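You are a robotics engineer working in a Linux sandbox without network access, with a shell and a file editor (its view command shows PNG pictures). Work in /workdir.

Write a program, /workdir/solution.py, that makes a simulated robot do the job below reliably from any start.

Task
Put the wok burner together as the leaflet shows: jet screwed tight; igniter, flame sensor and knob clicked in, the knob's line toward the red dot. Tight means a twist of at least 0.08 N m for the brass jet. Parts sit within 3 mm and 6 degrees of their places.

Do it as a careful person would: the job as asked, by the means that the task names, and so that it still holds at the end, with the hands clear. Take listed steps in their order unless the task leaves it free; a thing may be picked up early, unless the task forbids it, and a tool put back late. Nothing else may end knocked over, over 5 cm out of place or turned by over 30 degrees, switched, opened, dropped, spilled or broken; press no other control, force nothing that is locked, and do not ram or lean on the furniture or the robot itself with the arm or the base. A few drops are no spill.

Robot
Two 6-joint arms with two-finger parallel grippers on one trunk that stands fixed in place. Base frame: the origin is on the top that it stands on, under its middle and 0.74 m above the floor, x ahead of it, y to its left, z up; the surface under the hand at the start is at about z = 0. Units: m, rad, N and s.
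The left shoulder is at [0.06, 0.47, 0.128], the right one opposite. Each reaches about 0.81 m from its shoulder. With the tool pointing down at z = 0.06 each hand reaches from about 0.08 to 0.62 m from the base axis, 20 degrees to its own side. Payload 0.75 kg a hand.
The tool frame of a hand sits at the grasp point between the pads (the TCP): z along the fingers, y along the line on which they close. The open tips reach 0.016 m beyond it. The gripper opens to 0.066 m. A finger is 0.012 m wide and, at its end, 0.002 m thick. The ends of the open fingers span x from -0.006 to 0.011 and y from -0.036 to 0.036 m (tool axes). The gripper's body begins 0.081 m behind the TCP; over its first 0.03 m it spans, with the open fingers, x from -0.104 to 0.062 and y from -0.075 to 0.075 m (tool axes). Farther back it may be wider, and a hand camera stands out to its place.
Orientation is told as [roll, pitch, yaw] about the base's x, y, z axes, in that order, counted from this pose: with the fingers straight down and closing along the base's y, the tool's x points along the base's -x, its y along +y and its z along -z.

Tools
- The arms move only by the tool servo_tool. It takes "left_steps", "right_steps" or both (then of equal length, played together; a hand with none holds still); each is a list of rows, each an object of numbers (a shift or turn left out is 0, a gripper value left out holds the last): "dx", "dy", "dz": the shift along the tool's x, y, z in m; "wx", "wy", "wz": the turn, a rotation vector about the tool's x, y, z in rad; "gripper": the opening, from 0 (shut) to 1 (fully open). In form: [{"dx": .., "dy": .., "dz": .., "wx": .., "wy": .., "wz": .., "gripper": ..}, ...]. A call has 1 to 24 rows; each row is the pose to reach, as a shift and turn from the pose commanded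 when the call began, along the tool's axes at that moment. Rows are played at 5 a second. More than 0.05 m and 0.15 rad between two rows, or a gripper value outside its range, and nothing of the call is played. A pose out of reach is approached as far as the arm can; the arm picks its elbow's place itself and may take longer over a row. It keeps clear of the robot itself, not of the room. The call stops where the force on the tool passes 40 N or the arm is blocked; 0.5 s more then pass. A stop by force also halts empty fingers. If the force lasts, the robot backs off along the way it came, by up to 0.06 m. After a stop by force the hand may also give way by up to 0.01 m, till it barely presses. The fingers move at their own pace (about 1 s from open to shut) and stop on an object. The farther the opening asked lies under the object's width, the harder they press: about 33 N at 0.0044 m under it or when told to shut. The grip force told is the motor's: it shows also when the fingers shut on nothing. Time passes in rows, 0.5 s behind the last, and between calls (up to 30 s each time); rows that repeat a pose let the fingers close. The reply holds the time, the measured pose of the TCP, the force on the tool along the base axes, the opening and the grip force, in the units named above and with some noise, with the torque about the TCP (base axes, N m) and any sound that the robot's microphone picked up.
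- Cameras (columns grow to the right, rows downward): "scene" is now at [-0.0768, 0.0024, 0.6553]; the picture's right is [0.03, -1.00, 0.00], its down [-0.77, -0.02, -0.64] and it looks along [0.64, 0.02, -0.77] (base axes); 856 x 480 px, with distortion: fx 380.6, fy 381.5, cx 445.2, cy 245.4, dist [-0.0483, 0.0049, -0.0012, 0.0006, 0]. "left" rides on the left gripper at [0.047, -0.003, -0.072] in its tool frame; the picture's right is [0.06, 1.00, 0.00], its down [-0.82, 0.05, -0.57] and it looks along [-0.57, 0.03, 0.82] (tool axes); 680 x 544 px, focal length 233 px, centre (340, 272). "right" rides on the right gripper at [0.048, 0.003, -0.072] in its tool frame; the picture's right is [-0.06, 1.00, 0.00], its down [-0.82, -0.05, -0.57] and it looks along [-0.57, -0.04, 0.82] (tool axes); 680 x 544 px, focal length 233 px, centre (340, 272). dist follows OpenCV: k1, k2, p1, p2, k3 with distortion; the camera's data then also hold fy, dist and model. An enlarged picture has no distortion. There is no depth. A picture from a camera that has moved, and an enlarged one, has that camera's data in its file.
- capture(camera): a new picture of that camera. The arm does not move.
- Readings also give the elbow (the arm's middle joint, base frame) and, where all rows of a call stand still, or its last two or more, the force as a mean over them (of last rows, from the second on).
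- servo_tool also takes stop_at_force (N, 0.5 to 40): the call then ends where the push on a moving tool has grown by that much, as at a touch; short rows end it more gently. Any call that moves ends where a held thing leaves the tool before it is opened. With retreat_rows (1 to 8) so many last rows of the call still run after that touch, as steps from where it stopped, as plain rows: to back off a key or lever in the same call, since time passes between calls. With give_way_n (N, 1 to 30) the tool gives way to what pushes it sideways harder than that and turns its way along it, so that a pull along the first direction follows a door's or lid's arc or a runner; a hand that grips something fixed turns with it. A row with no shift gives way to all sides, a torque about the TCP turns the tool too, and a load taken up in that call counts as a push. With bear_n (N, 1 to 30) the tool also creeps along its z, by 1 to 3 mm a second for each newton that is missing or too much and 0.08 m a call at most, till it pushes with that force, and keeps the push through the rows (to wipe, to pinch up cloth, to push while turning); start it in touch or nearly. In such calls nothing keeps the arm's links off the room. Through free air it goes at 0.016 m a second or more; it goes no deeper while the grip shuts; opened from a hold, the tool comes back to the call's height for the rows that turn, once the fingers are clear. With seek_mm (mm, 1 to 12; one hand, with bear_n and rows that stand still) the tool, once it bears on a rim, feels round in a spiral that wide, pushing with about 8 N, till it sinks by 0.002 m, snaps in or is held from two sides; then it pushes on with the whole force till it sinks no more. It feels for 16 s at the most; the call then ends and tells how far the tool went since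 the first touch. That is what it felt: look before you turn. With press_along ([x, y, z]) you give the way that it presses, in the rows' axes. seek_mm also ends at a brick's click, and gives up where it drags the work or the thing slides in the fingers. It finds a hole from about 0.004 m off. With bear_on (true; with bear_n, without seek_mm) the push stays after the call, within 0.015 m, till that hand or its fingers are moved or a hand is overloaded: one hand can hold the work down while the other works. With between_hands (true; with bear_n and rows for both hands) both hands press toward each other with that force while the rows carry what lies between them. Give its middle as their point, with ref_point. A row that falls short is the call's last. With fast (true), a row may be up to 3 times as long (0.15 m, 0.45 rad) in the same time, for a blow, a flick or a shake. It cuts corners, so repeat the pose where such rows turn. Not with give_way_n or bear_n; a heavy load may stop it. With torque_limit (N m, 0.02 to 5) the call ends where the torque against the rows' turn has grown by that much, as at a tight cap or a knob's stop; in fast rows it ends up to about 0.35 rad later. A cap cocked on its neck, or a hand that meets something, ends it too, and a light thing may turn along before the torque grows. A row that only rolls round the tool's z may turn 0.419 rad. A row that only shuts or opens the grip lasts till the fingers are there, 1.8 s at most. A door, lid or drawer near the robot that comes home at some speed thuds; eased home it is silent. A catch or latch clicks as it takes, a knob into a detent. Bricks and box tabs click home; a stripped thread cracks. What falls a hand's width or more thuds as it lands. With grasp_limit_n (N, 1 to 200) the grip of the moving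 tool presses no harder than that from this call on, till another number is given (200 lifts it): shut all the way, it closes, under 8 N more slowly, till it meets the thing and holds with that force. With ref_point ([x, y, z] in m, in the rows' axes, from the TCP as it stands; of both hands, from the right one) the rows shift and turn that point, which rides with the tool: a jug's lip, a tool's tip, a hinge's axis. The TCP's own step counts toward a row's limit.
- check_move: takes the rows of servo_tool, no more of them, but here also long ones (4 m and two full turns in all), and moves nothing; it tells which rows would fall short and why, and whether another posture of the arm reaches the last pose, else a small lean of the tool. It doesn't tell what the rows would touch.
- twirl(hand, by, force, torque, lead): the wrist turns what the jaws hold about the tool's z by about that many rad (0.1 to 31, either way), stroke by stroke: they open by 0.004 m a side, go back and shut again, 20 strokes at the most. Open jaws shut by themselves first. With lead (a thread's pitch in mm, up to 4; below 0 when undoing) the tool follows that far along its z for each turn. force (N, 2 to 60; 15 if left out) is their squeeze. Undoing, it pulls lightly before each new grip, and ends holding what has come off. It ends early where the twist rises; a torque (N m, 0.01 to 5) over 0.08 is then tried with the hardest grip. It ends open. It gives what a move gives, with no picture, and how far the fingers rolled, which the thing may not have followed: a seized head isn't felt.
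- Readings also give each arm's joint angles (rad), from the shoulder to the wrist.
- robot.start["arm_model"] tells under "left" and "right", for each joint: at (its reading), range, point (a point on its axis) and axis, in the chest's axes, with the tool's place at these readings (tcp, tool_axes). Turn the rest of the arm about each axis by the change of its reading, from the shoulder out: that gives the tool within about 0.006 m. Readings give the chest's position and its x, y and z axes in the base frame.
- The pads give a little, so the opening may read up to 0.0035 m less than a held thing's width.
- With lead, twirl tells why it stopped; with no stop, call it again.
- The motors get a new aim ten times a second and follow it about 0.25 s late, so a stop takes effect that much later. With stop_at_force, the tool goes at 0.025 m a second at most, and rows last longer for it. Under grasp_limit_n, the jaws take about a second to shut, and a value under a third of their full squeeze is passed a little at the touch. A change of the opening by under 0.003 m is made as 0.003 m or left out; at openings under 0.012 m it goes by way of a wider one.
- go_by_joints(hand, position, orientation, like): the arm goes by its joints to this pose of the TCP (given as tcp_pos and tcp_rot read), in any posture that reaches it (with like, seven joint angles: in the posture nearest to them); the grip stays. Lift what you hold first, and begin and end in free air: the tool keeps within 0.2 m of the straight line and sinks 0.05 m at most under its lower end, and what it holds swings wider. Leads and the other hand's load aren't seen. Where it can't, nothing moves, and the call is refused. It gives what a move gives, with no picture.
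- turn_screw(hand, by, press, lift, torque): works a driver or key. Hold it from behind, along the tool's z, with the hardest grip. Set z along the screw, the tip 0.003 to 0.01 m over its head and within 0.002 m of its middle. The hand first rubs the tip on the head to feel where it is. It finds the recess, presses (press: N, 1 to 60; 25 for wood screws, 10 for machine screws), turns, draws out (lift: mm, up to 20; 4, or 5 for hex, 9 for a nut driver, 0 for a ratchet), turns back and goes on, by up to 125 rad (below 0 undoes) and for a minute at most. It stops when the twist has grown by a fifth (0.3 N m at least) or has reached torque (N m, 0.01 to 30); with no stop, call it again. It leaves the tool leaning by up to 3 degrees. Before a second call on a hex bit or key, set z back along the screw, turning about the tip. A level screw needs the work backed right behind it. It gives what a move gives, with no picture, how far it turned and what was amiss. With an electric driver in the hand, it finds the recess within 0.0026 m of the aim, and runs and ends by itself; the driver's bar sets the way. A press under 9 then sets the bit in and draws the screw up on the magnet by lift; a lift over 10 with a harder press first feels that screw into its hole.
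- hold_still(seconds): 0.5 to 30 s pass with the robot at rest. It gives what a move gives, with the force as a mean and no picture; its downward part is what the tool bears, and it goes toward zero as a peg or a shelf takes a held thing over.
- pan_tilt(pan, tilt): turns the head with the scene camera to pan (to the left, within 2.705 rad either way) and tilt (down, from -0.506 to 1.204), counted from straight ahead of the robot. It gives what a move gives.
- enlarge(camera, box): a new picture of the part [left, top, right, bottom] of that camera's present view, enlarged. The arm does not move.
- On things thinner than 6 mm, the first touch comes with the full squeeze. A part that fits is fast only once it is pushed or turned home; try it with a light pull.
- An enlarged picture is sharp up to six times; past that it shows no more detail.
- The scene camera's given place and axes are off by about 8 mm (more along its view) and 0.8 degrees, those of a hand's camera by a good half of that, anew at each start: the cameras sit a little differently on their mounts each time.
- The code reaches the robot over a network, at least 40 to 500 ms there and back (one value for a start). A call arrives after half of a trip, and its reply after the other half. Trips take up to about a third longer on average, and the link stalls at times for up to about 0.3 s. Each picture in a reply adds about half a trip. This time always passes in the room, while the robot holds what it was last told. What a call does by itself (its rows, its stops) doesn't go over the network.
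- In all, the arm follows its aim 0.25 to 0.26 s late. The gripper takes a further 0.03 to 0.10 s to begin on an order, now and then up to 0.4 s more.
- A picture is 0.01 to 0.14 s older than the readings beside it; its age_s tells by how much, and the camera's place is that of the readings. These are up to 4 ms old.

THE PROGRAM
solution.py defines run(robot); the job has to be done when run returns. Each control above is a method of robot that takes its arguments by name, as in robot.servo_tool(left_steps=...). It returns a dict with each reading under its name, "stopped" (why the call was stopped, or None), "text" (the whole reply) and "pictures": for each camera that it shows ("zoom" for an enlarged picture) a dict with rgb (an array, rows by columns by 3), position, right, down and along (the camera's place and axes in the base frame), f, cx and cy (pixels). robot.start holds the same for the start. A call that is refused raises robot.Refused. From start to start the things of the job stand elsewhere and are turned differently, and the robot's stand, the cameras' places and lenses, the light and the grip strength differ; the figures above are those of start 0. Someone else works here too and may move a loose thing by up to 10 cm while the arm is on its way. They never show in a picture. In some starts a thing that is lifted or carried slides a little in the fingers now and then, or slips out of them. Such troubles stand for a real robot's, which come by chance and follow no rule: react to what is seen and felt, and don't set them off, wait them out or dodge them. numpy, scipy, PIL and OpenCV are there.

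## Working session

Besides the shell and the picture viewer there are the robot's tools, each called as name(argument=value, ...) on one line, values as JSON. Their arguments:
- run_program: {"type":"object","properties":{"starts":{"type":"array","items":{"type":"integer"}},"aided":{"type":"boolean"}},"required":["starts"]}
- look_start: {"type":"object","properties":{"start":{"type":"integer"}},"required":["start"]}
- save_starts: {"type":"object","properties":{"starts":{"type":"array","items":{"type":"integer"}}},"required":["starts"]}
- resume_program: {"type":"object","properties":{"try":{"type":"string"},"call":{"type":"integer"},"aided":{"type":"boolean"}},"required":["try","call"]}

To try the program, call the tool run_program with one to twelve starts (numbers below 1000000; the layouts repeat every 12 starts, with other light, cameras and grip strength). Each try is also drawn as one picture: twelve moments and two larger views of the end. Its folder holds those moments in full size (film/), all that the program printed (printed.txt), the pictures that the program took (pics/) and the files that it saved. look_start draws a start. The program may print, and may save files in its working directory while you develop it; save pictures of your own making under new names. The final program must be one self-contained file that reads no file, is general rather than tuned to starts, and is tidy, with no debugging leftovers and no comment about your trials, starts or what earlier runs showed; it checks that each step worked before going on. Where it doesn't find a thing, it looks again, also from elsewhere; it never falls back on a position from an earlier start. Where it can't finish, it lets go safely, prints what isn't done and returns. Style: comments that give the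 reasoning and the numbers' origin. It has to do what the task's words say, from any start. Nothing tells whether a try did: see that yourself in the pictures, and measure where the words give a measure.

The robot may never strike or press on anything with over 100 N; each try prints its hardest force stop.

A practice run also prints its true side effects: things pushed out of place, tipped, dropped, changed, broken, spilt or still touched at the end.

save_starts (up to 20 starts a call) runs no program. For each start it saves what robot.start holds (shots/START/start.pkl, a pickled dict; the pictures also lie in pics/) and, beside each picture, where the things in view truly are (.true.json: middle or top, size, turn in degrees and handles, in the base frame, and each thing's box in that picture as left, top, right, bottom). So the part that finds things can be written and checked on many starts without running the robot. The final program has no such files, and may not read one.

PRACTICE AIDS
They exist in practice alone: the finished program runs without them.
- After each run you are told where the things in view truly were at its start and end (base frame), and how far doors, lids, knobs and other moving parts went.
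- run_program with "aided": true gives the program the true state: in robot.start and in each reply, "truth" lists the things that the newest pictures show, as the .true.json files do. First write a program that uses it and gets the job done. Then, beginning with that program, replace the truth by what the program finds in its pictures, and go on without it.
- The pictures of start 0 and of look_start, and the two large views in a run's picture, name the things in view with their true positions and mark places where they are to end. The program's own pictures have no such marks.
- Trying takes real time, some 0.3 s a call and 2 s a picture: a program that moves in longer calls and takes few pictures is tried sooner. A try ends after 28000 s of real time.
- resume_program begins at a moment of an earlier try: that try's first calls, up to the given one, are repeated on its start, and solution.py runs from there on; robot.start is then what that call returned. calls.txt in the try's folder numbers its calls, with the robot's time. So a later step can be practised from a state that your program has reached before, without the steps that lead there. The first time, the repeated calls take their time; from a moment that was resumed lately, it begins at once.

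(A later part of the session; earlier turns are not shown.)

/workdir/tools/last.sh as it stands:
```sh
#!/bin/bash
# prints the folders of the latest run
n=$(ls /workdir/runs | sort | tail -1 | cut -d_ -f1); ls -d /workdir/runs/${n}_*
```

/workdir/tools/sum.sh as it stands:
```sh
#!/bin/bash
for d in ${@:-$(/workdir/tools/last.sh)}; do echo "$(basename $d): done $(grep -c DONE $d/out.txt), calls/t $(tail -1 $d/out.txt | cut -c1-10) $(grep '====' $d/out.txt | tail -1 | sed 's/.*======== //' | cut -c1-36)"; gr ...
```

run_program(starts=[192,193,194,195,196,197,198,199,200,201,202,203], aided=true)

```text
start 192: the program ran to its end; ended at 1169 s after 1173 calls; force stops 0; side effects: none; picture: runs/039_start192/film.png
truly, at the start (base frame, m): grey mixing tube middle [0.274, 0.262, 0.022], turned -40.0 degrees; grey burner head middle [0.428, 0.256, 0.02], turned -93.0 degrees; large brass flame ring middle [0.423, 0.433, 0.015], turned 141.0 degrees; black cover ring middle [0.249, 0.425, 0.015], turned 109.0 degrees; small brass crown middle [0.303, -0.154, 0.018], turned -93.0 degrees; black centre disc middle [0.299, -0.239, 0.015], turned -93.0 degrees; black pan support arm middle [0.433, -0.15, 0.048], turned -3.0 degrees; black pan support arm middle [0.431, -0.21, 0.048], turned -3.0 degrees; black pan support arm middle [0.428, -0.27, 0.048], turned -3.0 degrees; black pan support arm middle [0.425, -0.33, 0.048], turned -3.0 degrees; green bezel middle [0.3, -0.329, 0.019], turned -93.0 degrees; brass jet middle [0.201, -0.178, 0.017], turned -89.0 degrees; white igniter middle [0.247, -0.155, 0.015], turned -96.0 degrees; copper flame sensor middle [0.18, -0.39, 0.006], turned -96.0 degrees; black control knob middle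 [0.135, -0.27, 0.008], turned 133.0 degrees; steel burner base middle [0.347, 0.044, 0.041], turned -93.0 degrees
truly, at the end (base frame, m): grey mixing tube middle [0.361, 0.043, 0.067], turned -79.0 degrees; grey burner head middle [0.361, 0.042, 0.084], turned -93.0 degrees; large brass flame ring middle [0.361, 0.042, 0.092], turned 90.0 degrees; black cover ring middle [0.361, 0.043, 0.099], turned 70.0 degrees; small brass crown middle [0.361, 0.043, 0.095], turned -153.0 degrees; black centre disc middle [0.361, 0.043, 0.104], turned 25.0 degrees; black pan support arm middle [0.3, -0.013, 0.093], turned -138.0 degrees; black pan support arm middle [0.416, -0.019, 0.093], turned -47.0 degrees; black pan support arm middle [0.422, 0.099, 0.093], turned 42.0 degrees; black pan support arm middle [0.305, 0.104, 0.093], turned 132.0 degrees; green bezel middle [0.246, 0.049, 0.056], turned -61.0 degrees; white igniter middle [0.364, 0.112, 0.076], turned -84.0 degrees; copper flame sensor middle [0.357, -0.026, 0.076], turned 86.0 degrees; black control knob middle [0.246, 0.048, 0.07], turned -92.0 degrees
the centre disc has slipped out of the right hand; trying again
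the centre disc is not where it was seen; trying again

start 193: the program ran to its end; ended at 1117 s after 1200 calls; force stops 0; side effects: none; picture: runs/039_start193/film.png
truly, at the start (base frame, m): grey mixing tube middle [0.161, 0.212, 0.019], turned 65.0 degrees; grey burner head middle [0.421, 0.197, 0.023], turned -88.0 degrees; large brass flame ring middle [0.371, 0.375, 0.018], turned 107.0 degrees; black cover ring middle [0.222, 0.336, 0.018], turned 82.0 degrees; small brass crown middle [0.334, -0.199, 0.021], turned 172.0 degrees; black centre disc middle [0.371, -0.3, 0.018], turned 41.0 degrees; black pan support arm middle [0.462, -0.207, 0.051], turned 2.0 degrees; black pan support arm middle [0.464, -0.267, 0.051], turned 2.0 degrees; black pan support arm middle [0.466, -0.327, 0.051], turned 2.0 degrees; black pan support arm middle [0.469, -0.387, 0.051], turned 2.0 degrees; green bezel middle [0.344, -0.397, 0.022], turned -88.0 degrees; brass jet middle [0.164, -0.091, 0.008], turned -74.0 degrees; white igniter middle [0.327, -0.443, 0.017], turned 12.0 degrees; copper flame sensor middle [0.18, -0.323, 0.006], turned 136.0 degrees; black control knob middle [0.268, -0.467, 0.017], turned 96.0 degrees; steel burner base middle [0.359, -0.021, 0.044], turned -88.0 degrees
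truly, at the end (base frame, m): grey mixing tube middle [0.371, -0.021, 0.07], turned -161.0 degrees; grey burner head middle [0.372, -0.02, 0.087], turned 33.0 degrees; large brass flame ring middle [0.371, -0.02, 0.095], turned 131.0 degrees; black cover ring middle [0.371, -0.021, 0.102], turned 145.0 degrees; small brass crown middle [0.372, -0.02, 0.098], turned -163.0 degrees; black centre disc middle [0.371, -0.02, 0.107], turned 62.0 degrees; black pan support arm middle [0.315, -0.081, 0.096], turned -133.0 degrees; black pan support arm middle [0.433, -0.077, 0.096], turned -43.0 degrees; black pan support arm middle [0.427, 0.04, 0.095], turned 47.0 degrees; black pan support arm middle [0.31, 0.036, 0.096], turned 137.0 degrees; green bezel middle [0.257, -0.025, 0.059], turned -61.0 degrees; brass jet middle [0.371, -0.02, 0.069], turned 130.0 degrees; white igniter middle [0.369, 0.049, 0.079], turned -78.0 degrees; copper flame sensor middle [0.374, -0.089, 0.079], turned -119.0 degrees; black control knob middle [0.256, -0.025, 0.073], turned -90.0 degrees
the flame sensor does not go in; trying again
the flame sensor has shifted too far in the fingers; trying again
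the flame sensor has shifted too far in the fingers; trying again

start 194: the program ran to its end; ended at 1403 s after 1293 calls; force stops 0; side effects: none; picture: runs/039_start194/film.png
truly, at the start (base frame, m): grey mixing tube middle [0.267, 0.302, 0.02], turned 159.0 degrees; grey burner head middle [0.425, 0.302, 0.019], turned -89.0 degrees; large brass flame ring middle [0.489, 0.467, 0.014], turned -153.0 degrees; black cover ring middle [0.266, 0.454, 0.013], turned -52.0 degrees; small brass crown middle [0.329, -0.115, 0.016], turned -89.0 degrees; black centre disc middle [0.348, -0.189, 0.014], turned -51.0 degrees; black pan support arm middle [0.459, -0.102, 0.046], turned 1.0 degrees; black pan support arm middle [0.46, -0.162, 0.046], turned 1.0 degrees; black pan support arm middle [0.462, -0.222, 0.046], turned 1.0 degrees; black pan support arm middle [0.463, -0.282, 0.046], turned 1.0 degrees; green bezel middle [0.338, -0.29, 0.018], turned -89.0 degrees; brass jet middle [0.155, -0.137, 0.004], turned 17.0 degrees; white igniter middle [0.17, -0.135, 0.001], turned 0.0 degrees; copper flame sensor middle [0.175, -0.347, 0.001], turned 48.0 degrees; black control knob middle [0.206, -0.276, 0.018], turned 116.0 degrees; steel burner base middle [0.36, 0.086, 0.039], turned -89.0 degrees
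truly, at the end (base frame, m): grey mixing tube middle [0.373, 0.085, 0.065], turned -72.0 degrees; grey burner head middle [0.373, 0.085, 0.083], turned -90.0 degrees; large brass flame ring middle [0.373, 0.085, 0.091], turned -125.0 degrees; black cover ring middle [0.373, 0.086, 0.097], turned -103.0 degrees; small brass crown middle [0.373, 0.085, 0.093], turned 159.0 degrees; black centre disc middle [0.372, 0.085, 0.102], turned -68.0 degrees; black pan support arm middle [0.315, 0.026, 0.091], turned -134.0 degrees; black pan support arm middle [0.432, 0.029, 0.091], turned -44.0 degrees; black pan support arm middle [0.43, 0.146, 0.091], turned 46.0 degrees; black pan support arm middle [0.313, 0.143, 0.091], turned 136.0 degrees; green bezel middle [0.258, 0.084, 0.055], turned -45.0 degrees; white igniter middle [0.371, 0.155, 0.075], turned 98.0 degrees; copper flame sensor middle [0.374, 0.017, 0.075], turned -76.0 degrees; black control knob middle [0.258, 0.083, 0.069], turned -88.0 degrees
the mixing tube has slipped out of the left hand; trying again
the burner head has slipped out of the left hand; trying again
the bezel does not go in; trying again
the bezel has shifted too far in the fingers; trying again
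the bezel has shifted too far in the fingers; trying again

start 195: the program ran to its end; ended at 843 s after 844 calls; force stops 0; side effects: none; picture: runs/039_start195/film.png
truly, at the start (base frame, m): grey mixing tube middle [0.125, 0.181, 0.009], turned -59.0 degrees; grey burner head middle [0.389, 0.187, 0.02], turned -161.0 degrees; large brass flame ring middle [0.373, 0.344, 0.015], turned -2.0 degrees; black cover ring middle [0.171, 0.301, 0.014], turned 17.0 degrees; small brass crown middle [0.52, -0.441, 0.017], turned 125.0 degrees; black centre disc middle [0.374, -0.334, 0.015], turned -151.0 degrees; black pan support arm middle [0.457, -0.207, 0.047], turned 5.0 degrees; black pan support arm middle [0.462, -0.267, 0.047], turned 5.0 degrees; black pan support arm middle [0.467, -0.327, 0.047], turned 5.0 degrees; black pan support arm middle [0.472, -0.387, 0.047], turned 5.0 degrees; green bezel middle [0.348, -0.403, 0.019], turned -85.0 degrees; brass jet middle [0.161, -0.27, 0.005], turned -174.0 degrees; white igniter middle [0.2, -0.22, 0.014], turned -46.0 degrees; copper flame sensor middle [0.304, -0.418, 0.016], turned -177.0 degrees; black control knob middle [0.273, -0.328, 0.019], turned -160.0 degrees; steel burner base middle [0.345, -0.026, 0.04], turned -85.0 degrees
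truly, at the end (base frame, m): grey mixing tube middle [0.357, -0.025, 0.066], turned 112.0 degrees; grey burner head middle [0.358, -0.025, 0.084], turned 35.0 degrees; large brass flame ring middle [0.358, -0.025, 0.092], turned 32.0 degrees; black cover ring middle [0.358, -0.025, 0.098], turned 83.0 degrees; small brass crown middle [0.357, -0.025, 0.094], turned 70.0 degrees; black centre disc middle [0.357, -0.026, 0.104], turned -113.0 degrees; black pan support arm middle [0.304, -0.089, 0.092], turned -130.0 degrees; black pan support arm middle [0.421, -0.079, 0.092], turned -40.0 degrees; black pan support arm middle [0.41, 0.039, 0.092], turned 50.0 degrees; black pan support arm middle [0.293, 0.028, 0.092], turned 140.0 degrees; green bezel middle [0.243, -0.036, 0.056], turned -56.0 degrees; brass jet middle [0.357, -0.025, 0.066], turned -115.0 degrees; white igniter middle [0.351, 0.043, 0.076], turned -60.0 degrees; copper flame sensor middle [0.363, -0.094, 0.076], turned -64.0 degrees; black control knob middle [0.243, -0.036, 0.07], turned -84.0 degrees

start 196: the program ran to its end; ended at 1523 s after 1525 calls; force stops 0; side effects: none; picture: runs/039_start196/film.png
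truly, at the start (base frame, m): grey mixing tube middle [0.252, 0.313, 0.017], turned 97.0 degrees; grey burner head middle [0.473, 0.225, 0.016], turned -97.0 degrees; large brass flame ring middle [0.59, 0.39, 0.009], turned 46.0 degrees; black cover ring middle [0.355, 0.432, 0.01], turned -103.0 degrees; small brass crown middle [0.3, -0.42, 0.008], turned 40.0 degrees; black centre disc middle [0.309, -0.259, 0.011], turned -97.0 degrees; black pan support arm middle [0.449, -0.18, 0.043], turned -7.0 degrees; black pan support arm middle [0.442, -0.24, 0.043], turned -7.0 degrees; black pan support arm middle [0.435, -0.3, 0.043], turned -7.0 degrees; black pan support arm middle [0.427, -0.359, 0.043], turned -7.0 degrees; green bezel middle [0.303, -0.349, 0.015], turned -97.0 degrees; brass jet middle [0.264, -0.214, 0.013], turned -154.0 degrees; white igniter middle [0.208, -0.139, 0.01], turned -3.0 degrees; copper flame sensor middle [0.186, -0.249, 0.01], turned 55.0 degrees; black control knob middle [0.139, -0.349, 0.003], turned 35.0 degrees; steel burner base middle [0.377, 0.02, 0.036], turned -97.0 degrees
truly, at the end (base frame, m): grey mixing tube middle [0.39, 0.019, 0.062], turned -91.0 degrees; grey burner head middle [0.39, 0.019, 0.08], turned 22.0 degrees; large brass flame ring middle [0.389, 0.02, 0.088], turned -34.0 degrees; black cover ring middle [0.389, 0.02, 0.094], turned 152.0 degrees; small brass crown middle [0.389, 0.02, 0.09], turned 162.0 degrees; black centre disc middle [0.389, 0.019, 0.099], turned -23.0 degrees; black pan support arm middle [0.324, -0.032, 0.088], turned -142.0 degrees; black pan support arm middle [0.441, -0.046, 0.088], turned -52.0 degrees; black pan support arm middle [0.455, 0.07, 0.088], turned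 38.0 degrees; black pan support arm middle [0.338, 0.084, 0.088], turned 129.0 degrees; green bezel middle [0.275, 0.033, 0.052], turned -38.0 degrees; white igniter middle [0.398, 0.087, 0.072], turned -96.0 degrees; copper flame sensor middle [0.381, -0.05, 0.072], turned -42.0 degrees; black control knob middle [0.275, 0.032, 0.066], turned -97.0 degrees
the bezel does not go in; trying again
the bezel does not go in; trying again
the bezel has shifted too far in the fingers; trying again

start 197: the program ran to its end; ended at 1339 s after 1218 calls; force stops 0; side effects: none; picture: runs/039_start197/film.png
truly, at the start (base frame, m): grey mixing tube middle [0.237, 0.244, 0.021], turned 160.0 degrees; grey burner head middle [0.507, 0.25, 0.019], turned -84.0 degrees; large brass flame ring middle [0.456, 0.452, 0.014], turned -3.0 degrees; black cover ring middle [0.244, 0.378, 0.014], turned -12.0 degrees; small brass crown middle [0.336, -0.152, 0.017], turned -92.0 degrees; black centre disc middle [0.346, -0.259, 0.014], turned 132.0 degrees; black pan support arm middle [0.466, -0.148, 0.047], turned -2.0 degrees; black pan support arm middle [0.463, -0.208, 0.047], turned -2.0 degrees; black pan support arm middle [0.461, -0.268, 0.047], turned -2.0 degrees; black pan support arm middle [0.458, -0.328, 0.047], turned -2.0 degrees; green bezel middle [0.333, -0.327, 0.018], turned -92.0 degrees; brass jet middle [0.188, -0.072, 0.004], turned 153.0 degrees; white igniter middle [0.166, -0.148, 0.002], turned 30.0 degrees; copper flame sensor middle [0.184, -0.387, 0.002], turned -14.0 degrees; black control knob middle [0.144, -0.329, 0.007], turned 5.0 degrees; steel burner base middle [0.378, 0.046, 0.04], turned -92.0 degrees
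truly, at the end (base frame, m): grey mixing tube middle [0.392, 0.045, 0.066], turned -148.0 degrees; grey burner head middle [0.392, 0.045, 0.083], turned -92.0 degrees; large brass flame ring middle [0.392, 0.045, 0.091], turned -122.0 degrees; black cover ring middle [0.391, 0.046, 0.098], turned 22.0 degrees; small brass crown middle [0.392, 0.046, 0.094], turned -174.0 degrees; black centre disc middle [0.392, 0.046, 0.103], turned -119.0 degrees; black pan support arm middle [0.33, -0.011, 0.092], turned -138.0 degrees; black pan support arm middle [0.447, -0.016, 0.092], turned -47.0 degrees; black pan support arm middle [0.452, 0.102, 0.092], turned 43.0 degrees; black pan support arm middle [0.335, 0.107, 0.092], turned 133.0 degrees; green bezel middle [0.276, 0.051, 0.055], turned -48.0 degrees; white igniter middle [0.394, 0.114, 0.075], turned -94.0 degrees; copper flame sensor middle [0.388, -0.023, 0.075], turned -89.0 degrees; black control knob middle [0.276, 0.05, 0.069], turned -91.0 degrees

start 198: the program ran to its end; ended at 1441 s after 1393 calls; force stops 0; side effects: none; picture: runs/039_start198/film.png
truly, at the start (base frame, m): grey mixing tube middle [0.143, 0.23, 0.012], turned 108.0 degrees; grey burner head middle [0.343, 0.323, 0.022], turned -1.0 degrees; large brass flame ring middle [0.508, 0.477, 0.017], turned -125.0 degrees; black cover ring middle [0.306, 0.531, 0.016], turned -164.0 degrees; small brass crown middle [0.328, -0.102, 0.02], turned -89.0 degrees; black centre disc middle [0.379, -0.17, 0.017], turned 30.0 degrees; black pan support arm middle [0.457, -0.09, 0.05], turned 1.0 degrees; black pan support arm middle [0.458, -0.15, 0.05], turned 1.0 degrees; black pan support arm middle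 [0.459, -0.21, 0.05], turned 1.0 degrees; black pan support arm middle [0.46, -0.27, 0.05], turned 1.0 degrees; green bezel middle [0.335, -0.277, 0.021], turned -89.0 degrees; brass jet middle [0.178, 0.012, 0.007], turned -158.0 degrees; white igniter middle [0.276, -0.177, 0.017], turned -70.0 degrees; copper flame sensor middle [0.18, -0.233, 0.005], turned 129.0 degrees; black control knob middle [0.156, -0.321, 0.01], turned -116.0 degrees; steel burner base middle [0.359, 0.098, 0.043], turned -89.0 degrees
truly, at the end (base frame, m): grey mixing tube middle [0.372, 0.099, 0.069], turned 160.0 degrees; grey burner head middle [0.372, 0.099, 0.086], turned 31.0 degrees; large brass flame ring middle [0.372, 0.099, 0.094], turned -145.0 degrees; black cover ring middle [0.372, 0.099, 0.101], turned 93.0 degrees; small brass crown middle [0.372, 0.1, 0.097], turned -125.0 degrees; black centre disc middle [0.372, 0.1, 0.106], turned 115.0 degrees; black pan support arm middle [0.314, 0.039, 0.095], turned -134.0 degrees; black pan support arm middle [0.431, 0.041, 0.095], turned -44.0 degrees; black pan support arm middle [0.429, 0.158, 0.095], turned 46.0 degrees; black pan support arm middle [0.312, 0.156, 0.095], turned 136.0 degrees; green bezel middle [0.257, 0.097, 0.058], turned -30.0 degrees; white igniter middle [0.37, 0.168, 0.078], turned -103.0 degrees; copper flame sensor middle [0.373, 0.03, 0.078], turned -100.0 degrees; black control knob middle [0.257, 0.097, 0.072], turned -89.0 degrees; steel burner base middle [0.359, 0.099, 0.043], turned -89.0 degrees

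start 199: the program ran to its end; ended at 1217 s after 1018 calls; force stops 0; side effects: none; picture: runs/039_start199/film.png
truly, at the start (base frame, m): grey mixing tube middle [0.174, 0.269, 0.007], turned -121.0 degrees; grey burner head middle [0.447, 0.259, 0.017], turned -96.0 degrees; large brass flame ring middle [0.475, 0.446, 0.012], turned 164.0 degrees; black cover ring middle [0.298, 0.418, 0.012], turned 139.0 degrees; small brass crown middle [0.352, -0.369, 0.015], turned 149.0 degrees; black centre disc middle [0.295, -0.169, 0.012], turned -172.0 degrees; black pan support arm middle [0.432, -0.147, 0.045], turned -6.0 degrees; black pan support arm middle [0.426, -0.207, 0.045], turned -6.0 degrees; black pan support arm middle [0.42, -0.266, 0.045], turned -6.0 degrees; black pan support arm middle [0.414, -0.326, 0.045], turned -6.0 degrees; green bezel middle [0.289, -0.319, 0.016], turned -96.0 degrees; brass jet middle [0.148, -0.121, 0.002], turned 115.0 degrees; white igniter middle [0.272, -0.229, 0.012], turned 5.0 degrees; copper flame sensor middle [0.174, -0.278, 0.012], turned 139.0 degrees; black control knob middle [0.134, -0.221, 0.005], turned 69.0 degrees; steel burner base middle [0.355, 0.052, 0.038], turned -96.0 degrees
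truly, at the end (base frame, m): grey mixing tube middle [0.368, 0.05, 0.064], turned 99.0 degrees; grey burner head middle [0.368, 0.05, 0.081], turned -96.0 degrees; large brass flame ring middle [0.368, 0.05, 0.089], turned 143.0 degrees; black cover ring middle [0.368, 0.049, 0.096], turned 119.0 degrees; small brass crown middle [0.368, 0.05, 0.092], turned 73.0 degrees; black centre disc middle [0.367, 0.05, 0.101], turned 119.0 degrees; black pan support arm middle [0.303, -0.002, 0.09], turned -141.0 degrees; black pan support arm middle [0.42, -0.014, 0.09], turned -51.0 degrees; black pan support arm middle [0.432, 0.103, 0.09], turned 39.0 degrees; black pan support arm middle [0.315, 0.115, 0.09], turned 129.0 degrees; green bezel middle [0.253, 0.061, 0.053], turned 122.0 degrees; white igniter middle [0.375, 0.119, 0.073], turned -87.0 degrees; copper flame sensor middle [0.361, -0.018, 0.073], turned -64.0 degrees; black control knob middle [0.253, 0.062, 0.067], turned -95.0 degrees

start 200: the program ran to its end; ended at 1638 s after 1140 calls; force stops 0; side effects: none; picture: runs/039_start200/film.png
truly, at the start (base frame, m): grey mixing tube middle [0.143, 0.23, 0.007], turned 78.0 degrees; grey burner head middle [0.465, 0.279, 0.017], turned -6.0 degrees; large brass flame ring middle [0.528, 0.453, 0.011], turned 53.0 degrees; black cover ring middle [0.312, 0.399, 0.012], turned -65.0 degrees; small brass crown middle [0.333, -0.14, 0.015], turned -89.0 degrees; black centre disc middle [0.525, -0.379, 0.006], turned -67.0 degrees; black pan support arm middle [0.463, -0.128, 0.045], turned 1.0 degrees; black pan support arm middle [0.464, -0.188, 0.045], turned 1.0 degrees; black pan support arm middle [0.465, -0.248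, 0.045], turned 1.0 degrees; black pan support arm middle [0.466, -0.308, 0.045], turned 1.0 degrees; green bezel middle [0.341, -0.315, 0.016], turned -89.0 degrees; brass jet middle [0.225, -0.184, 0.014], turned 39.0 degrees; white igniter middle [0.217, -0.121, 0.012], turned -41.0 degrees; copper flame sensor middle [0.158, -0.227, 0.0], turned 111.0 degrees; black control knob middle [0.178, -0.358, 0.005], turned -38.0 degrees; steel burner base middle [0.364, 0.061, 0.038], turned -89.0 degrees
truly, at the end (base frame, m): grey mixing tube middle [0.377, 0.061, 0.064], turned 124.0 degrees; grey burner head middle [0.376, 0.061, 0.081], turned 31.0 degrees; large brass flame ring middle [0.376, 0.061, 0.089], turned 101.0 degrees; black cover ring middle [0.38, 0.057, 0.1], turned -103.0 degrees; small brass crown middle [0.376, 0.062, 0.092], turned -41.0 degrees; black centre disc middle [0.376, 0.062, 0.101], turned 126.0 degrees; black pan support arm middle [0.319, 0.001, 0.09], turned -134.0 degrees; black pan support arm middle [0.436, 0.003, 0.09], turned -44.0 degrees; black pan support arm middle [0.434, 0.121, 0.09], turned 46.0 degrees; black pan support arm middle [0.316, 0.119, 0.09], turned 136.0 degrees; green bezel middle [0.261, 0.059, 0.053], turned 100.0 degrees; white igniter middle [0.375, 0.13, 0.073], turned -99.0 degrees; copper flame sensor middle [0.378, -0.008, 0.073], turned -82.0 degrees; black control knob middle [0.261, 0.059, 0.067], turned -88.0 degrees
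the crown is not where it was seen; trying again
the burner is not where it was seen; trying again
the burner is not where it was seen; trying again

start 201: the program ran to its end; ended at 1285 s after 927 calls; force stops 0; side effects: none; picture: runs/039_start201/film.png
truly, at the start (base frame, m): grey mixing tube middle [0.245, 0.158, 0.022], turned -122.0 degrees; grey burner head middle [0.441, 0.2, 0.02], turned -86.0 degrees; large brass flame ring middle [0.512, 0.383, 0.014], turned -59.0 degrees; black cover ring middle [0.225, 0.392, 0.015], turned 140.0 degrees; small brass crown middle [0.597, -0.366, 0.012], turned -174.0 degrees; black centre disc middle [0.413, -0.281, 0.015], turned 68.0 degrees; black pan support arm middle [0.495, -0.203, 0.048], turned 4.0 degrees; black pan support arm middle [0.499, -0.262, 0.048], turned 4.0 degrees; black pan support arm middle [0.504, -0.322, 0.048], turned 4.0 degrees; black pan support arm middle [0.508, -0.382, 0.048], turned 4.0 degrees; green bezel middle [0.384, -0.396, 0.019], turned -86.0 degrees; brass jet middle [0.238, -0.226, 0.017], turned 97.0 degrees; white igniter middle [0.185, -0.2, 0.003], turned 27.0 degrees; copper flame sensor middle [0.2, -0.401, 0.003], turned -142.0 degrees; black control knob middle [0.278, -0.457, 0.02], turned -72.0 degrees; steel burner base middle [0.386, -0.02, 0.041], turned -86.0 degrees
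truly, at the end (base frame, m): grey mixing tube middle [0.399, -0.019, 0.067], turned -59.0 degrees; grey burner head middle [0.4, -0.019, 0.084], turned -86.0 degrees; large brass flame ring middle [0.4, -0.02, 0.092], turned -71.0 degrees; black cover ring middle [0.4, -0.02, 0.099], turned 173.0 degrees; small brass crown middle [0.399, -0.019, 0.095], turned -100.0 degrees; black centre disc middle [0.4, -0.018, 0.104], turned 97.0 degrees; black pan support arm middle [0.345, -0.082, 0.093], turned -131.0 degrees; black pan support arm middle [0.462, -0.073, 0.093], turned -41.0 degrees; black pan support arm middle [0.453, 0.044, 0.093], turned 49.0 degrees; black pan support arm middle [0.336, 0.035, 0.093], turned 139.0 degrees; green bezel middle [0.284, -0.027, 0.056], turned -63.0 degrees; white igniter middle [0.394, 0.05, 0.076], turned -83.0 degrees; copper flame sensor middle [0.404, -0.088, 0.076], turned -42.0 degrees; black control knob middle [0.284, -0.027, 0.07], turned -85.0 degrees

start 202: the program ran to its end; ended at 1270 s after 1290 calls; force stops 0; side effects: none; picture: runs/039_start202/film.png
truly, at the start (base frame, m): grey mixing tube middle [0.22, 0.256, 0.023], turned -13.0 degrees; grey burner head middle [0.449, 0.295, 0.022], turned -92.0 degrees; large brass flame ring middle [0.497, 0.463, 0.017], turned 180.0 degrees; black cover ring middle [0.336, 0.485, 0.016], turned 33.0 degrees; small brass crown middle [0.328, -0.116, 0.019], turned -92.0 degrees; black centre disc middle [0.366, -0.202, 0.017], turned 148.0 degrees; black pan support arm middle [0.458, -0.111, 0.049], turned -2.0 degrees; black pan support arm middle [0.456, -0.171, 0.049], turned -2.0 degrees; black pan support arm middle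 [0.454, -0.231, 0.049], turned -2.0 degrees; black pan support arm middle [0.451, -0.291, 0.049], turned -2.0 degrees; green bezel middle [0.326, -0.291, 0.021], turned -92.0 degrees; brass jet middle [0.16, -0.088, 0.007], turned -130.0 degrees; white igniter middle [0.179, -0.18, 0.004], turned -68.0 degrees; copper flame sensor middle [0.209, -0.363, 0.004], turned -47.0 degrees; black control knob middle [0.163, -0.311, 0.009], turned 105.0 degrees; steel burner base middle [0.37, 0.083, 0.042], turned -92.0 degrees
truly, at the end (base frame, m): grey mixing tube middle [0.382, 0.082, 0.068], turned 37.0 degrees; grey burner head middle [0.382, 0.082, 0.086], turned -92.0 degrees; large brass flame ring middle [0.382, 0.083, 0.094], turned 140.0 degrees; black cover ring middle [0.382, 0.083, 0.1], turned -36.0 degrees; small brass crown middle [0.383, 0.082, 0.096], turned -133.0 degrees; black centre disc middle [0.383, 0.083, 0.106], turned -148.0 degrees; black pan support arm middle [0.322, 0.026, 0.094], turned -137.0 degrees; black pan support arm middle [0.439, 0.021, 0.094], turned -47.0 degrees; black pan support arm middle [0.444, 0.139, 0.094], turned 42.0 degrees; black pan support arm middle [0.326, 0.143, 0.094], turned 133.0 degrees; green bezel middle [0.268, 0.087, 0.058], turned -33.0 degrees; white igniter middle [0.385, 0.151, 0.078], turned 30.0 degrees; copper flame sensor middle [0.38, 0.013, 0.078], turned -85.0 degrees; black control knob middle [0.268, 0.087, 0.072], turned -95.0 degrees; steel burner base middle [0.37, 0.083, 0.042], turned -92.0 degrees
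the left hand meets something on its way to the jet; trying again
the flame ring has slipped out of the left hand; trying again

start 203: the program ran to its end; ended at 1147 s after 971 calls; force stops 0; side effects: none; picture: runs/039_start203/film.png
truly, at the start (base frame, m): grey mixing tube middle [0.268, 0.142, 0.02], turned -45.0 degrees; grey burner head middle [0.389, 0.184, 0.019], turned -165.0 degrees; large brass flame ring middle [0.417, 0.337, 0.013], turned 180.0 degrees; black cover ring middle [0.265, 0.359, 0.013], turned 96.0 degrees; small brass crown middle [0.326, -0.237, 0.016], turned -86.0 degrees; black centre disc middle [0.561, -0.435, 0.004], turned 59.0 degrees; black pan support arm middle [0.455, -0.218, 0.046], turned 4.0 degrees; black pan support arm middle [0.459, -0.278, 0.046], turned 4.0 degrees; black pan support arm middle [0.463, -0.338, 0.046], turned 4.0 degrees; black pan support arm middle [0.467, -0.398, 0.046], turned 4.0 degrees; green bezel middle [0.343, -0.411, 0.017], turned -86.0 degrees; brass jet middle [0.205, -0.309, 0.015], turned 73.0 degrees; white igniter middle [0.212, -0.233, 0.013], turned -43.0 degrees; copper flame sensor middle [0.154, -0.372, 0.001], turned -178.0 degrees; black control knob middle [0.232, -0.47, 0.018], turned -76.0 degrees; steel burner base middle [0.346, -0.035, 0.039], turned -86.0 degrees
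truly, at the end (base frame, m): grey mixing tube middle [0.358, -0.035, 0.065], turned 101.0 degrees; grey burner head middle [0.359, -0.035, 0.083], turned 34.0 degrees; large brass flame ring middle [0.358, -0.035, 0.09], turned 27.0 degrees; black cover ring middle [0.359, -0.036, 0.097], turned 153.0 degrees; small brass crown middle [0.358, -0.035, 0.093], turned 32.0 degrees; black centre disc middle [0.359, -0.035, 0.102], turned 72.0 degrees; black pan support arm middle [0.304, -0.097, 0.091], turned -131.0 degrees; black pan support arm middle [0.421, -0.089, 0.091], turned -41.0 degrees; black pan support arm middle [0.413, 0.027, 0.091], turned 49.0 degrees; black pan support arm middle [0.296, 0.02, 0.091], turned 139.0 degrees; green bezel middle [0.244, -0.042, 0.054], turned -58.0 degrees; brass jet middle [0.358, -0.035, 0.064], turned -179.0 degrees; white igniter middle [0.354, 0.034, 0.074], turned -112.0 degrees; copper flame sensor middle [0.363, -0.103, 0.074], turned -97.0 degrees; black control knob middle [0.244, -0.042, 0.069], turned -85.0 degrees
```

```bash
cd /workdir && grep -n "====" runs/039_start200/out.txt | cut -c1-100; tools/sum.sh runs/039_start200 
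```

```text
96: 161   279 install ======== jet DONE wall 397 0.74/1130 0.68/602 0.68/905 0.69/1321 0.72/1157 0.6
163: 246   400 install ======== igniter DONE wall 538 0.73/1386 0.67/454 0.69/811 0.72/1175 0.72/138
216: 321   500 install ======== flame sensor DONE wall 652 0.73/1373 0.68/455 0.69/910 0.71/1306 0.7
251: 362   554 install ======== mixing tube DONE wall 714 0.73/1035 0.77/883 0.69/1192 0.70/1784 0.7
286: 399   603 install ======== burner head DONE wall 782 0.61/2328 0.71/1025 0.64/1503 0.72/1119 0.
321: 440   660 install ======== flame ring DONE wall 859 0.73/1429 0.80/1367 0.68/1543 0.67/2966 0.7
356: 485   720 install ======== cover ring DONE wall 941 0.75/1499 0.77/1739 0.73/1534 0.69/2427 0.7
422: 563   847 install ======== crown DONE wall 1093 0.76/1781 0.85/888 0.43/1996 0.41/2961 0.50/189
460: 607   912 install ======== centre disc DONE wall 1168 0.48/1869 0.56/663 0.38/1766 0.46/2460 0.
535: 712  1062 install ======== pan support DONE wall 1354 0.50/1974 0.72/401 0.43/1902 0.51/1723 0.
604: 793  1178 install ======== pan support DONE wall 1495 0.52/2152 0.66/436 0.41/1817 0.49/1642 0.
699: 928  1345 install ======== pan support DONE wall 1705 0.27/84 0.77/126 0.40/1861 0.46/2561 0.47
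745:1005  1453 install ======== pan support DONE wall 1819 0.47/1908 0.63/389 0.46/1506 0.54/1943 0.
780:1051  1518 install ======== bezel DONE wall 1887 0.48/1775 0.80/576 0.71/192 0.62/801 0.50/1777 
833:1136  1626 install ======== knob DONE wall 2026 0.64/799 0.72/461 0.59/1078 0.52/2002 0.68/360 0
039_start200: done 15, calls/t 1139  1635 knob DONE wall 2026 0.64/799 0.72/46
  24     7 survey igniter? ERR [-0.5  0.8  0.7] tilt 95/90; centre disc? ERR [-2.2  1.5  1.5] tilt 28/30 (16.3s) 
  72   113 survey igniter? ERR [-0.5  0.8  0.7] tilt 95/90; centre disc? ERR [-2.2  1.5  1.5] tilt 28/30 (1.1s) 
 168   286 survey igniter? ERR [-0.5  0.8  0.7] tilt 95/90; centre disc? ERR [-2.2  1.5  1.5] tilt 28/29 (0.9s) 
 253   406 survey centre disc? ERR [-2.2  1.5  1.5] tilt 28/29 (1.1s) 
 328   507 survey centre disc? ERR [-2.2  2.5  1.5] tilt 28/29 (1.1s) 
 369   561 survey centre disc? ERR [-2.2  2.5  1.5] tilt 28/29 (0.9s) 
 406   611 survey centre disc? ERR [-2.2  2.5  1.5] tilt 28/29 (0.7s) 
 447   668 survey centre disc? ERR [-2.2  2.5  1.5] tilt 28/29 (0.7s) 
 492   726 survey centre disc? ERR [-2.2  2.5  1.5] tilt 28/29 (0.5s) 
 494   737 RECOVER Trouble: the crown is not where it was seen
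 505   747 survey centre disc? ERR [-2.2  2.5  1.5] tilt 28/29 (2.1s) 
 570   854 survey centre disc? ERR [-2.2  2.5  1.5] tilt 28/29 (0.3s) 
 878  1289 put  (2.0s)  !!the burner is not where it was seen
 908  1322 put  (2.7s)  !!the burner is not where it was seen
 908  1322 RECOVER Trouble: the burner is not where it was seen
 918  1337 survey pan support? ERR [ 1.   0.8 -0.5] tilt 0/0 (0.2s) 
```

```bash
cd /workdir && cat src/h_work.py src/z_run.py
```

```text
# ----------------------------------------------------------------------------- the job

STROKE = 2.6        # the wrist turns this far to both sides of its middle, rad
TIGHT = 0.08        # N m, from the task


class Job:
    def __init__(self, robot):
        self.robot, self.arms = robot, [Arm(robot, name) for name in ("left", "right")]
        self.eyes, self.bench, self.planner = Eyes(robot, self.arms), None, None

    # -- getting about

    @staticmethod
    def parking(arm):
        """High before its own shoulder, an arm is clear of the work and of the head's view,
        and its camera faces the middle of the table."""
        return pose(arm.chain.shoulder + (0.23, -arm.side * 0.07, 0.21),
                    tool_axes(-arm.side * 75 * DEG, 36 * DEG))

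    def park(self, arm):
        if not arm.parked:
            # It has to get away, however tight the way. Open fingers free the camera's view.
            arm.follow(self.planner.route(arm, self.parking(arm), arm.gap, -99), OPEN, -3)
            arm.parked = True

    def travel(self, arm, T, gap=None):
        """One arm works at a time, so they cannot meet."""
        for other in self.arms:
            if other is not arm:
                self.park(other)
        arm.parked = False
        arm.follow(self.planner.route(arm, T, gap or arm.gap), gap)

    def prepare(self):
        for arm in self.arms:
            arm.jump(arm.solve(self.parking(arm)))
            arm.parked = True
        self.look_around()
        self.planner = Planner(self.bench, self.arms, self.eyes.head[:3, 3])
        for arm in self.arms:
            self.calibrate(arm)

    def calibrate(self, arm):
        """Looks at the burner from postures that differ in every joint, the first ones high
        enough for an arm that is some 30 mm from where it reads."""
        found = 0
        for k, (spot, yaw, lean) in enumerate((
                ((-0.03, 0.06, 0.13), -45, 23), ((-0.04, 0.24, 0.13), -75, 54),
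                ((-0.2, 0.14, 0.08), -20, 25), ((-0.09, 0.08, 0.07), 20, 0),
                ((-0.09, 0.08, 0.07), -80, 0))):
            H = pose(self.bench.burner[:3, 3] + np.multiply(spot, (1, arm.side, 1)),
                     tool_axes(arm.side * yaw * DEG, lean * DEG))
            self.travel(arm, H)
            arm.step(arm.q + (-1) ** k * 2 * RUN_UP * [1, 1, -1, 1, 1, 1])      # shows the friction
            view = arm.view()
            if k == 0:
                self.eyes.find_fingers(arm, [view, arm.lens.frame])
                view.T = arm.pose @ arm.eye
            found += self.eyes.find_hand(arm, [view])
        if found < 3:
            raise Trouble(f"the {arm.name} camera does not show the burner")

    def look_around(self, patches=6):
        """Someone may have moved things since the last look."""
        for arm in self.arms:
            self.park(arm)
        views = self.eyes.overview()
        self.bench = self.eyes.bench
        self.eyes.survey([part for part in self.bench.parts if part.seat is None], views,
                         self.eyes.head_view, patches)

    def peer_at(self, points, part):
        arm, H = self.planner.lookout(points, part)
        self.travel(arm, H, OPEN)
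        return arm

    def seek(self, part):
        """Looks with the head, then with the hands behind what hides things from it. A guess
        gets a close look from a safe height before a hand goes near it."""
        table = [(x, side * y, BOARD) for x, y in ((150, 330), (0, 60), (-170, 250), (0, 480))
                 for side in (-1, 1)]
        if part.T is not None and not part.sure:
            part.T = shifted(part.T, -self.bench.drop(part, part.T) * Z)
        for tried, spot in enumerate([None] * 4 + table + [None] * 2):
            try:
                if spot is None:
                    self.look_around(6 + 3 * tried)
                else:
                    middle = carry(self.bench.burner, np.array(spot) * MM + 0.08 * Z)
                    arm = self.peer_at(around(middle, MM), part)
                    self.eyes.survey([part], [arm.view()], arm.view)
                if part.T is not None and not part.sure:
                    arm = self.peer_at(carry(part.T, sample(part.skin, 30)), part)
                    self.eyes.inspect(arm, part, 4 * MM)
                    if self.bench.on_burner(part.centre):
                        self.eyes.measure(arm, part, MM, 2 * DEG)
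                if part.T is not None:
                    return
            except Trouble as trouble:
                print(f"{trouble}; looking on")
                self.eyes.refute(part)
                self.recover()
        raise Lost(f"the {part.name} is nowhere to be seen")

    # -- handling a part

    def take(self, part, seat, shunned):
        """Picks the part up, and tells where it is to go next."""
        for arm in self.arms:
            # How near its foot the robot lets a hand go depends on the present opening.
            if arm.foot.distance(part.centre[None], 0.1)[0] < 0.1:
                arm.jaws(grips(part)[0].width + max(ROOMS))
        for _ in range(3):
            leg = self.planner.leg(part, seat, shunned)
            arm, G, part.T = leg.arm, leg.pinch.G, leg.start
            shunned.append(part.T @ G)
            self.travel(arm, part.T @ G @ pose(-BACK * Z), leg.grip.gaps[0])
            self.eyes.inspect(arm, part, 3.5 * MM)
            shift, angle = misfit(part, part.T, leg.start)
            if shift < 8 * MM and angle < 8 * DEG:
                break
            shunned.pop()
        else:
            raise Trouble(f"the {part.name} seems to lie differently at each look")
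        arm.move(part.T @ G @ pose(-18 * MM * Z))
        if arm.touches:
            raise Trouble(f"the {arm.name} hand meets something on its way to the {part.name}")
        before = part.T
        self.eyes.inspect(arm, part, 1.2 * MM)
        shift, angle = misfit(part, part.T, before)
        if shift > 6 * MM or angle > 12 * DEG:
            raise Trouble(f"the {part.name} lies differently from close by")
        H = part.T @ G
        arm.move(H)
        within = np.array([1, 1, 0]) * (0.6 * MM + (arm.gap - leg.pinch.width) / 8) + 1.2 * MM * Z
        if length((arm.pose - H)[:3, 3] / within) > 1 and not arm.touches:
            arm.approach(H, -12 * MM * H[:3, 2], within, 2)
        if length((arm.pose - H)[:3, 3]) > 4.5 * MM:
            raise Trouble(f"the {arm.name} fingers do not get around the {part.name}")
        arm.jaws(0)
        if not leg.grip.width - 5 * MM < arm.gap < leg.pinch.width + 2.5 * MM:
            raise Trouble(f"the fingers shut to {arm.gap / MM:.0f} mm on the {part.name}")
        # Shutting centres the part between the fingers; along them it stays as it lay.
        G = leg.grip.G @ inverse(H) @ arm.pose
        G[:3, 3] -= G[:3, 1] * (G[:3, 1] @ (G - leg.grip.G)[:3, 3])
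        arm.part, arm.grip = part, leg.grip._replace(G=G)
        return leg

    def bring(self, part, seat, shunned):
        """Carries the part one leg of its way. If it won't go there, it is put back."""
        leg = self.take(part, seat, shunned)
        origin = self.bench.place_of(part)
        leg.arm.feel(shifted(leg.arm.pose, (self.bench.rim(part, part.T) + ABOVE) * Z), 8 * MM)
        for _ in range(3):
            try:
                self.put(part, leg)
                shunned.pop()
                return
            except Trouble as trouble:
                if leg.arm.part is None:
                    raise
                print(f"{trouble}; trying again")
        self.put(part, leg._replace(goal=origin, grip=leg.grip._replace(gaps=leg.grip.gaps[::-1])))

    @staticmethod
    def hand_over(leg, height):
        """The hand's pose that has the part, as it sits in the fingers now, above its goal."""
        arm, goal = leg.arm, leg.goal.T
        if not arm.part.folds:
            R = (goal @ leg.grip.G @ inverse(arm.grip.G))[:3, :3]
            goal = pose(goal[:3, 3], turn_onto(R[:, 2], goal[:3, 2]) @ R)
        # At the end of its reach the hand has to lean, which must not move the part's foot.
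        H = shifted(goal @ arm.grip.G, height * Z)
        return shifted(H, ((H - arm.pose_at(arm.solve(H))) @ inverse(arm.grip.G))[:3, 3])

    def put(self, part, leg):
        arm = leg.arm
        rim = self.bench.rim(part, leg.goal.T)
        self.travel(arm, self.hand_over(leg, rim + ABOVE))
        self.eyes.measure(arm, part, 1.5 * MM, (3 if leg.pinch.width == leg.grip.width else 12) * DEG)
        hand = carry(self.hand_over(leg, part.fall), hand_cloud(round(arm.gap / MM)))
        if distances([self.bench.tops, *self.bench.obstacles(part)], hand).min() < -3 * MM:
            raise Trouble(f"the {part.name} has shifted too far in the fingers")
        arm.clicked = False
        if rim:
            self.insert(part, leg)
        else:
            arm.move(self.hand_over(leg, 4 * MM))
            arm.feel(self.hand_over(leg, -0.5 * MM))
        self.let_go(arm, leg.grip.gaps[1])
        part.fast = arm.clicked and part.fastening == "click"
        self.eyes.measure(arm, part, MM, 2 * DEG)

    @staticmethod
    def is_in(part, seat, slack):
        """Whether the part is in its seat, or at most slack above it. The bounds are two
        thirds of the task's 3 mm and 6 degrees; the rest is for the cameras' error."""
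        proud = np.clip((part.T - seat.T)[2, 3], 0, slack)
        shift, angle = misfit(part, part.T, shifted(seat.T, proud * Z))
        return shift < 2 * MM and angle < 4 * DEG

    def check(self, arm, part, seat):
        self.eyes.measure(arm, part, MM, 2 * DEG)
        if not self.is_in(part, seat, 0):
            raise Trouble(f"the {part.name} does not sit right")

    def insert(self, part, leg):
        """Lines the part up just over its seat and lowers it. The lead-ins forgive about
        1 mm; after a miss, the aim goes round the seen place in steps of that size."""
        arm = leg.arm
        for attempt in range(5):
            aside = heading(2.4 * attempt) * max(attempt - 1, 0) ** 0.5 * 0.8 * MM
            for _ in range(3):
                arm.approach(shifted(self.hand_over(leg, part.depth + 3 * MM), aside), 5 * MM * Z,
                             (0.5 * MM, 0.5 * MM, 2 * MM))
                self.eyes.measure(arm, part, 0.7 * MM, 1.5 * DEG)
                if length((part.T - leg.goal.T)[:2, 3] - aside[:2]) < 0.8 * MM and (
                        misfit(part, part.T, leg.goal.T)[1] < 2 * DEG):
                    break
            arm.feel(shifted(self.hand_over(leg, -3 * MM), aside), 3 * MM)
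            proud = (arm.pose @ inverse(arm.grip.G) - leg.goal.T)[2, 3]
            if proud < max(part.slack, 1.5 * MM):
                return
            arm.feel(self.hand_over(leg, part.depth + 7 * MM), 4 * MM)
            self.eyes.measure(arm, part, MM, 3 * DEG)
        raise Trouble(f"the {part.name} does not go in")

    def let_go(self, arm, gap):
        arm.part_with()
        arm.jaws(gap)
        self.back_off(arm, -BACK * arm.pose[:3, 2])

    @staticmethod
    def back_off(arm, way):
        for share in (1, 0.6, 0.3):
            goal = shifted(arm.pose, share * way)
            if arm.reaches([goal]):
                arm.move(goal)
                return

    # -- fastening

    def stand_over(self, part, seat, height, gap):
        """Brings the nearer arm over a part, the fingertips at that height over the seat and
        the fingers as nearly straight down as its reach allows. Gives the arm, and the pose
        with the tips at the seat."""
        def hand(lean):
            return pose(seat.T[:3, 3], tool_axes(bearing(seat.T[:3, 3] - arm.chain.shoulder), lean))

        arm = min(self.arms, key=lambda arm: length(seat.T[:3, 3] - arm.chain.shoulder))
        lean = next((lean for lean in np.arange(30) * DEG
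                     if arm.reaches([shifted(hand(lean), (height + 8 * MM) * Z)])), 0)
        self.travel(arm, shifted(hand(lean), height * Z), gap)
        self.eyes.measure(arm, part, MM, 2 * DEG)
        return arm, hand(lean)

    def screw(self, part, seat):
        """Turns the jet in with the wrist alone. A full grip slips on it at 0.12 to 0.25 N m,
        which is over the twist that is asked for and spares the thread."""
        arm, H = self.stand_over(part, seat, 28 * MM, 30 * MM)
        H = H @ pose(-carry(inverse(arm.pose), arm.roll_axis()))
        arm.approach(shifted(H, 6 * MM * Z), 5 * MM * Z, (0.6 * MM, 0.6 * MM, MM))
        start = arm.rolled(arm.q, -STROKE)
        for _ in range(10):
            arm.step(start)
            arm.jaws(0, 30)
            # The reading scatters by 0.03 N m. A stop soon after a fresh grip is no chance.
            tight = arm.roll(STROKE, TIGHT + 0.03) and abs(arm.q - start)[5] < 1.2
            arm.jaws(30 * MM)
            if tight:
                break
        arm.step(arm.rolled(start, 0))
        self.back_off(arm, 30 * MM * Z)
        self.check(arm, part, seat)
        if not tight or (part.T - seat.T)[2, 3] > 0.8 * MM:
            raise Trouble(f"the {part.name} is not tight")

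    def press(self, part, seat):
        """Presses with the fingertips, as the part would slide in a grip. They stand on the
        knob's top, or on a pin's shoulder to both sides of its electrode."""
        top = part.coat[:, 2].max()
        arm, H = self.stand_over(part, seat, top + 25 * MM, 5.5 * MM)
        arm.approach(shifted(H, (top + 16 * MM) * Z), 5 * MM * Z, (0.6 * MM, 0.6 * MM, 2 * MM))
        arm.clicked, hard = False, False
        arm.feel(shifted(H, (top + MM) * Z))
        try:
            for force in range(6, 40, 4):
                if not arm.clicked:
                    arm.push(-force * Z)
        except Stopped:
            hard = force > 20       # at the robot's limit of 40 N, friction included
        arm.push(0 * Z)
        self.back_off(arm, 30 * MM * Z)
        self.check(arm, part, seat)
        # Without a click it has to be down already: a loose pin stands 1.2 mm proud.
        if not (arm.clicked or (hard and (part.T - seat.T)[2, 3] < 0.6 * MM)):
            raise Trouble(f"the {part.name} does not click")

    def recover(self):
        """Frees the hands. What is still held is lowered onto whatever lies under it."""
        for arm in self.arms:
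            if arm.part:
                drop = self.bench.drop(arm.part, arm.pose @ inverse(arm.grip.G))
                with contextlib.suppress(Trouble):
                    arm.feel(shifted(arm.pose, -drop * Z), 5 * MM)
            with contextlib.suppress(Trouble):
                if arm.part:
                    self.let_go(arm, arm.grip.gaps[1])
                elif not arm.parked:
                    arm.jaws(arm.gap + 5 * MM)
                    self.back_off(arm, -20 * MM * arm.pose[:3, 2])

    def install(self, part):
        seat, shunned = self.bench.free(part, part.seats)[0], []
        for attempt in range(12):
            try:
                if attempt == 0 or not part.sure:
                    self.seek(part)
                if not self.is_in(part, seat, part.slack):
                    self.bring(part, seat, shunned)
                    continue
                if part.fastening and not part.fast:
                    {"thread": self.screw, "click": self.press}[part.fastening](part, seat)
                part.seat, part.fast = seat, True
                return
            except Trouble as trouble:
                print(f"{trouble}; trying again")
                self.recover()
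                part.sure = part.sure and self.is_in(part, seat, part.slack)
        raise Lost(f"the {part.name} could not be fitted")

    def install_all(self, parts):
        """Of parts that are alike, one that resists waits till the others are out of its way."""
        for part in parts:
            try:
                self.install(part)
            except Lost as loss:
                print(f"{loss}; coming back to it")
        for part in parts:
            if part.seat is None:
                self.eyes.refuted.clear()
                self.install(part)

    def work(self):
        self.prepare()
        for _, group in itertools.groupby(self.bench.parts, lambda part: part.name):
            self.install_all(list(group))
        self.retire()

    def retire(self):
        """Leaves the hands empty and clear of the work."""
        if self.planner:
            self.recover()
            for arm in self.arms:
                with contextlib.suppress(Trouble):
                    self.park(arm)


def run(robot):
    job = Job(robot)
    try:
        job.work()
        print("The wok burner is put together.")
    except (Trouble, Lost) as reason:
        job.retire()
        parts = job.bench.parts if job.bench else kit()
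        print(f"Stopped: {reason}. Not done: "
              + ", ".join(part.name for part in parts if part.seat is None))
```

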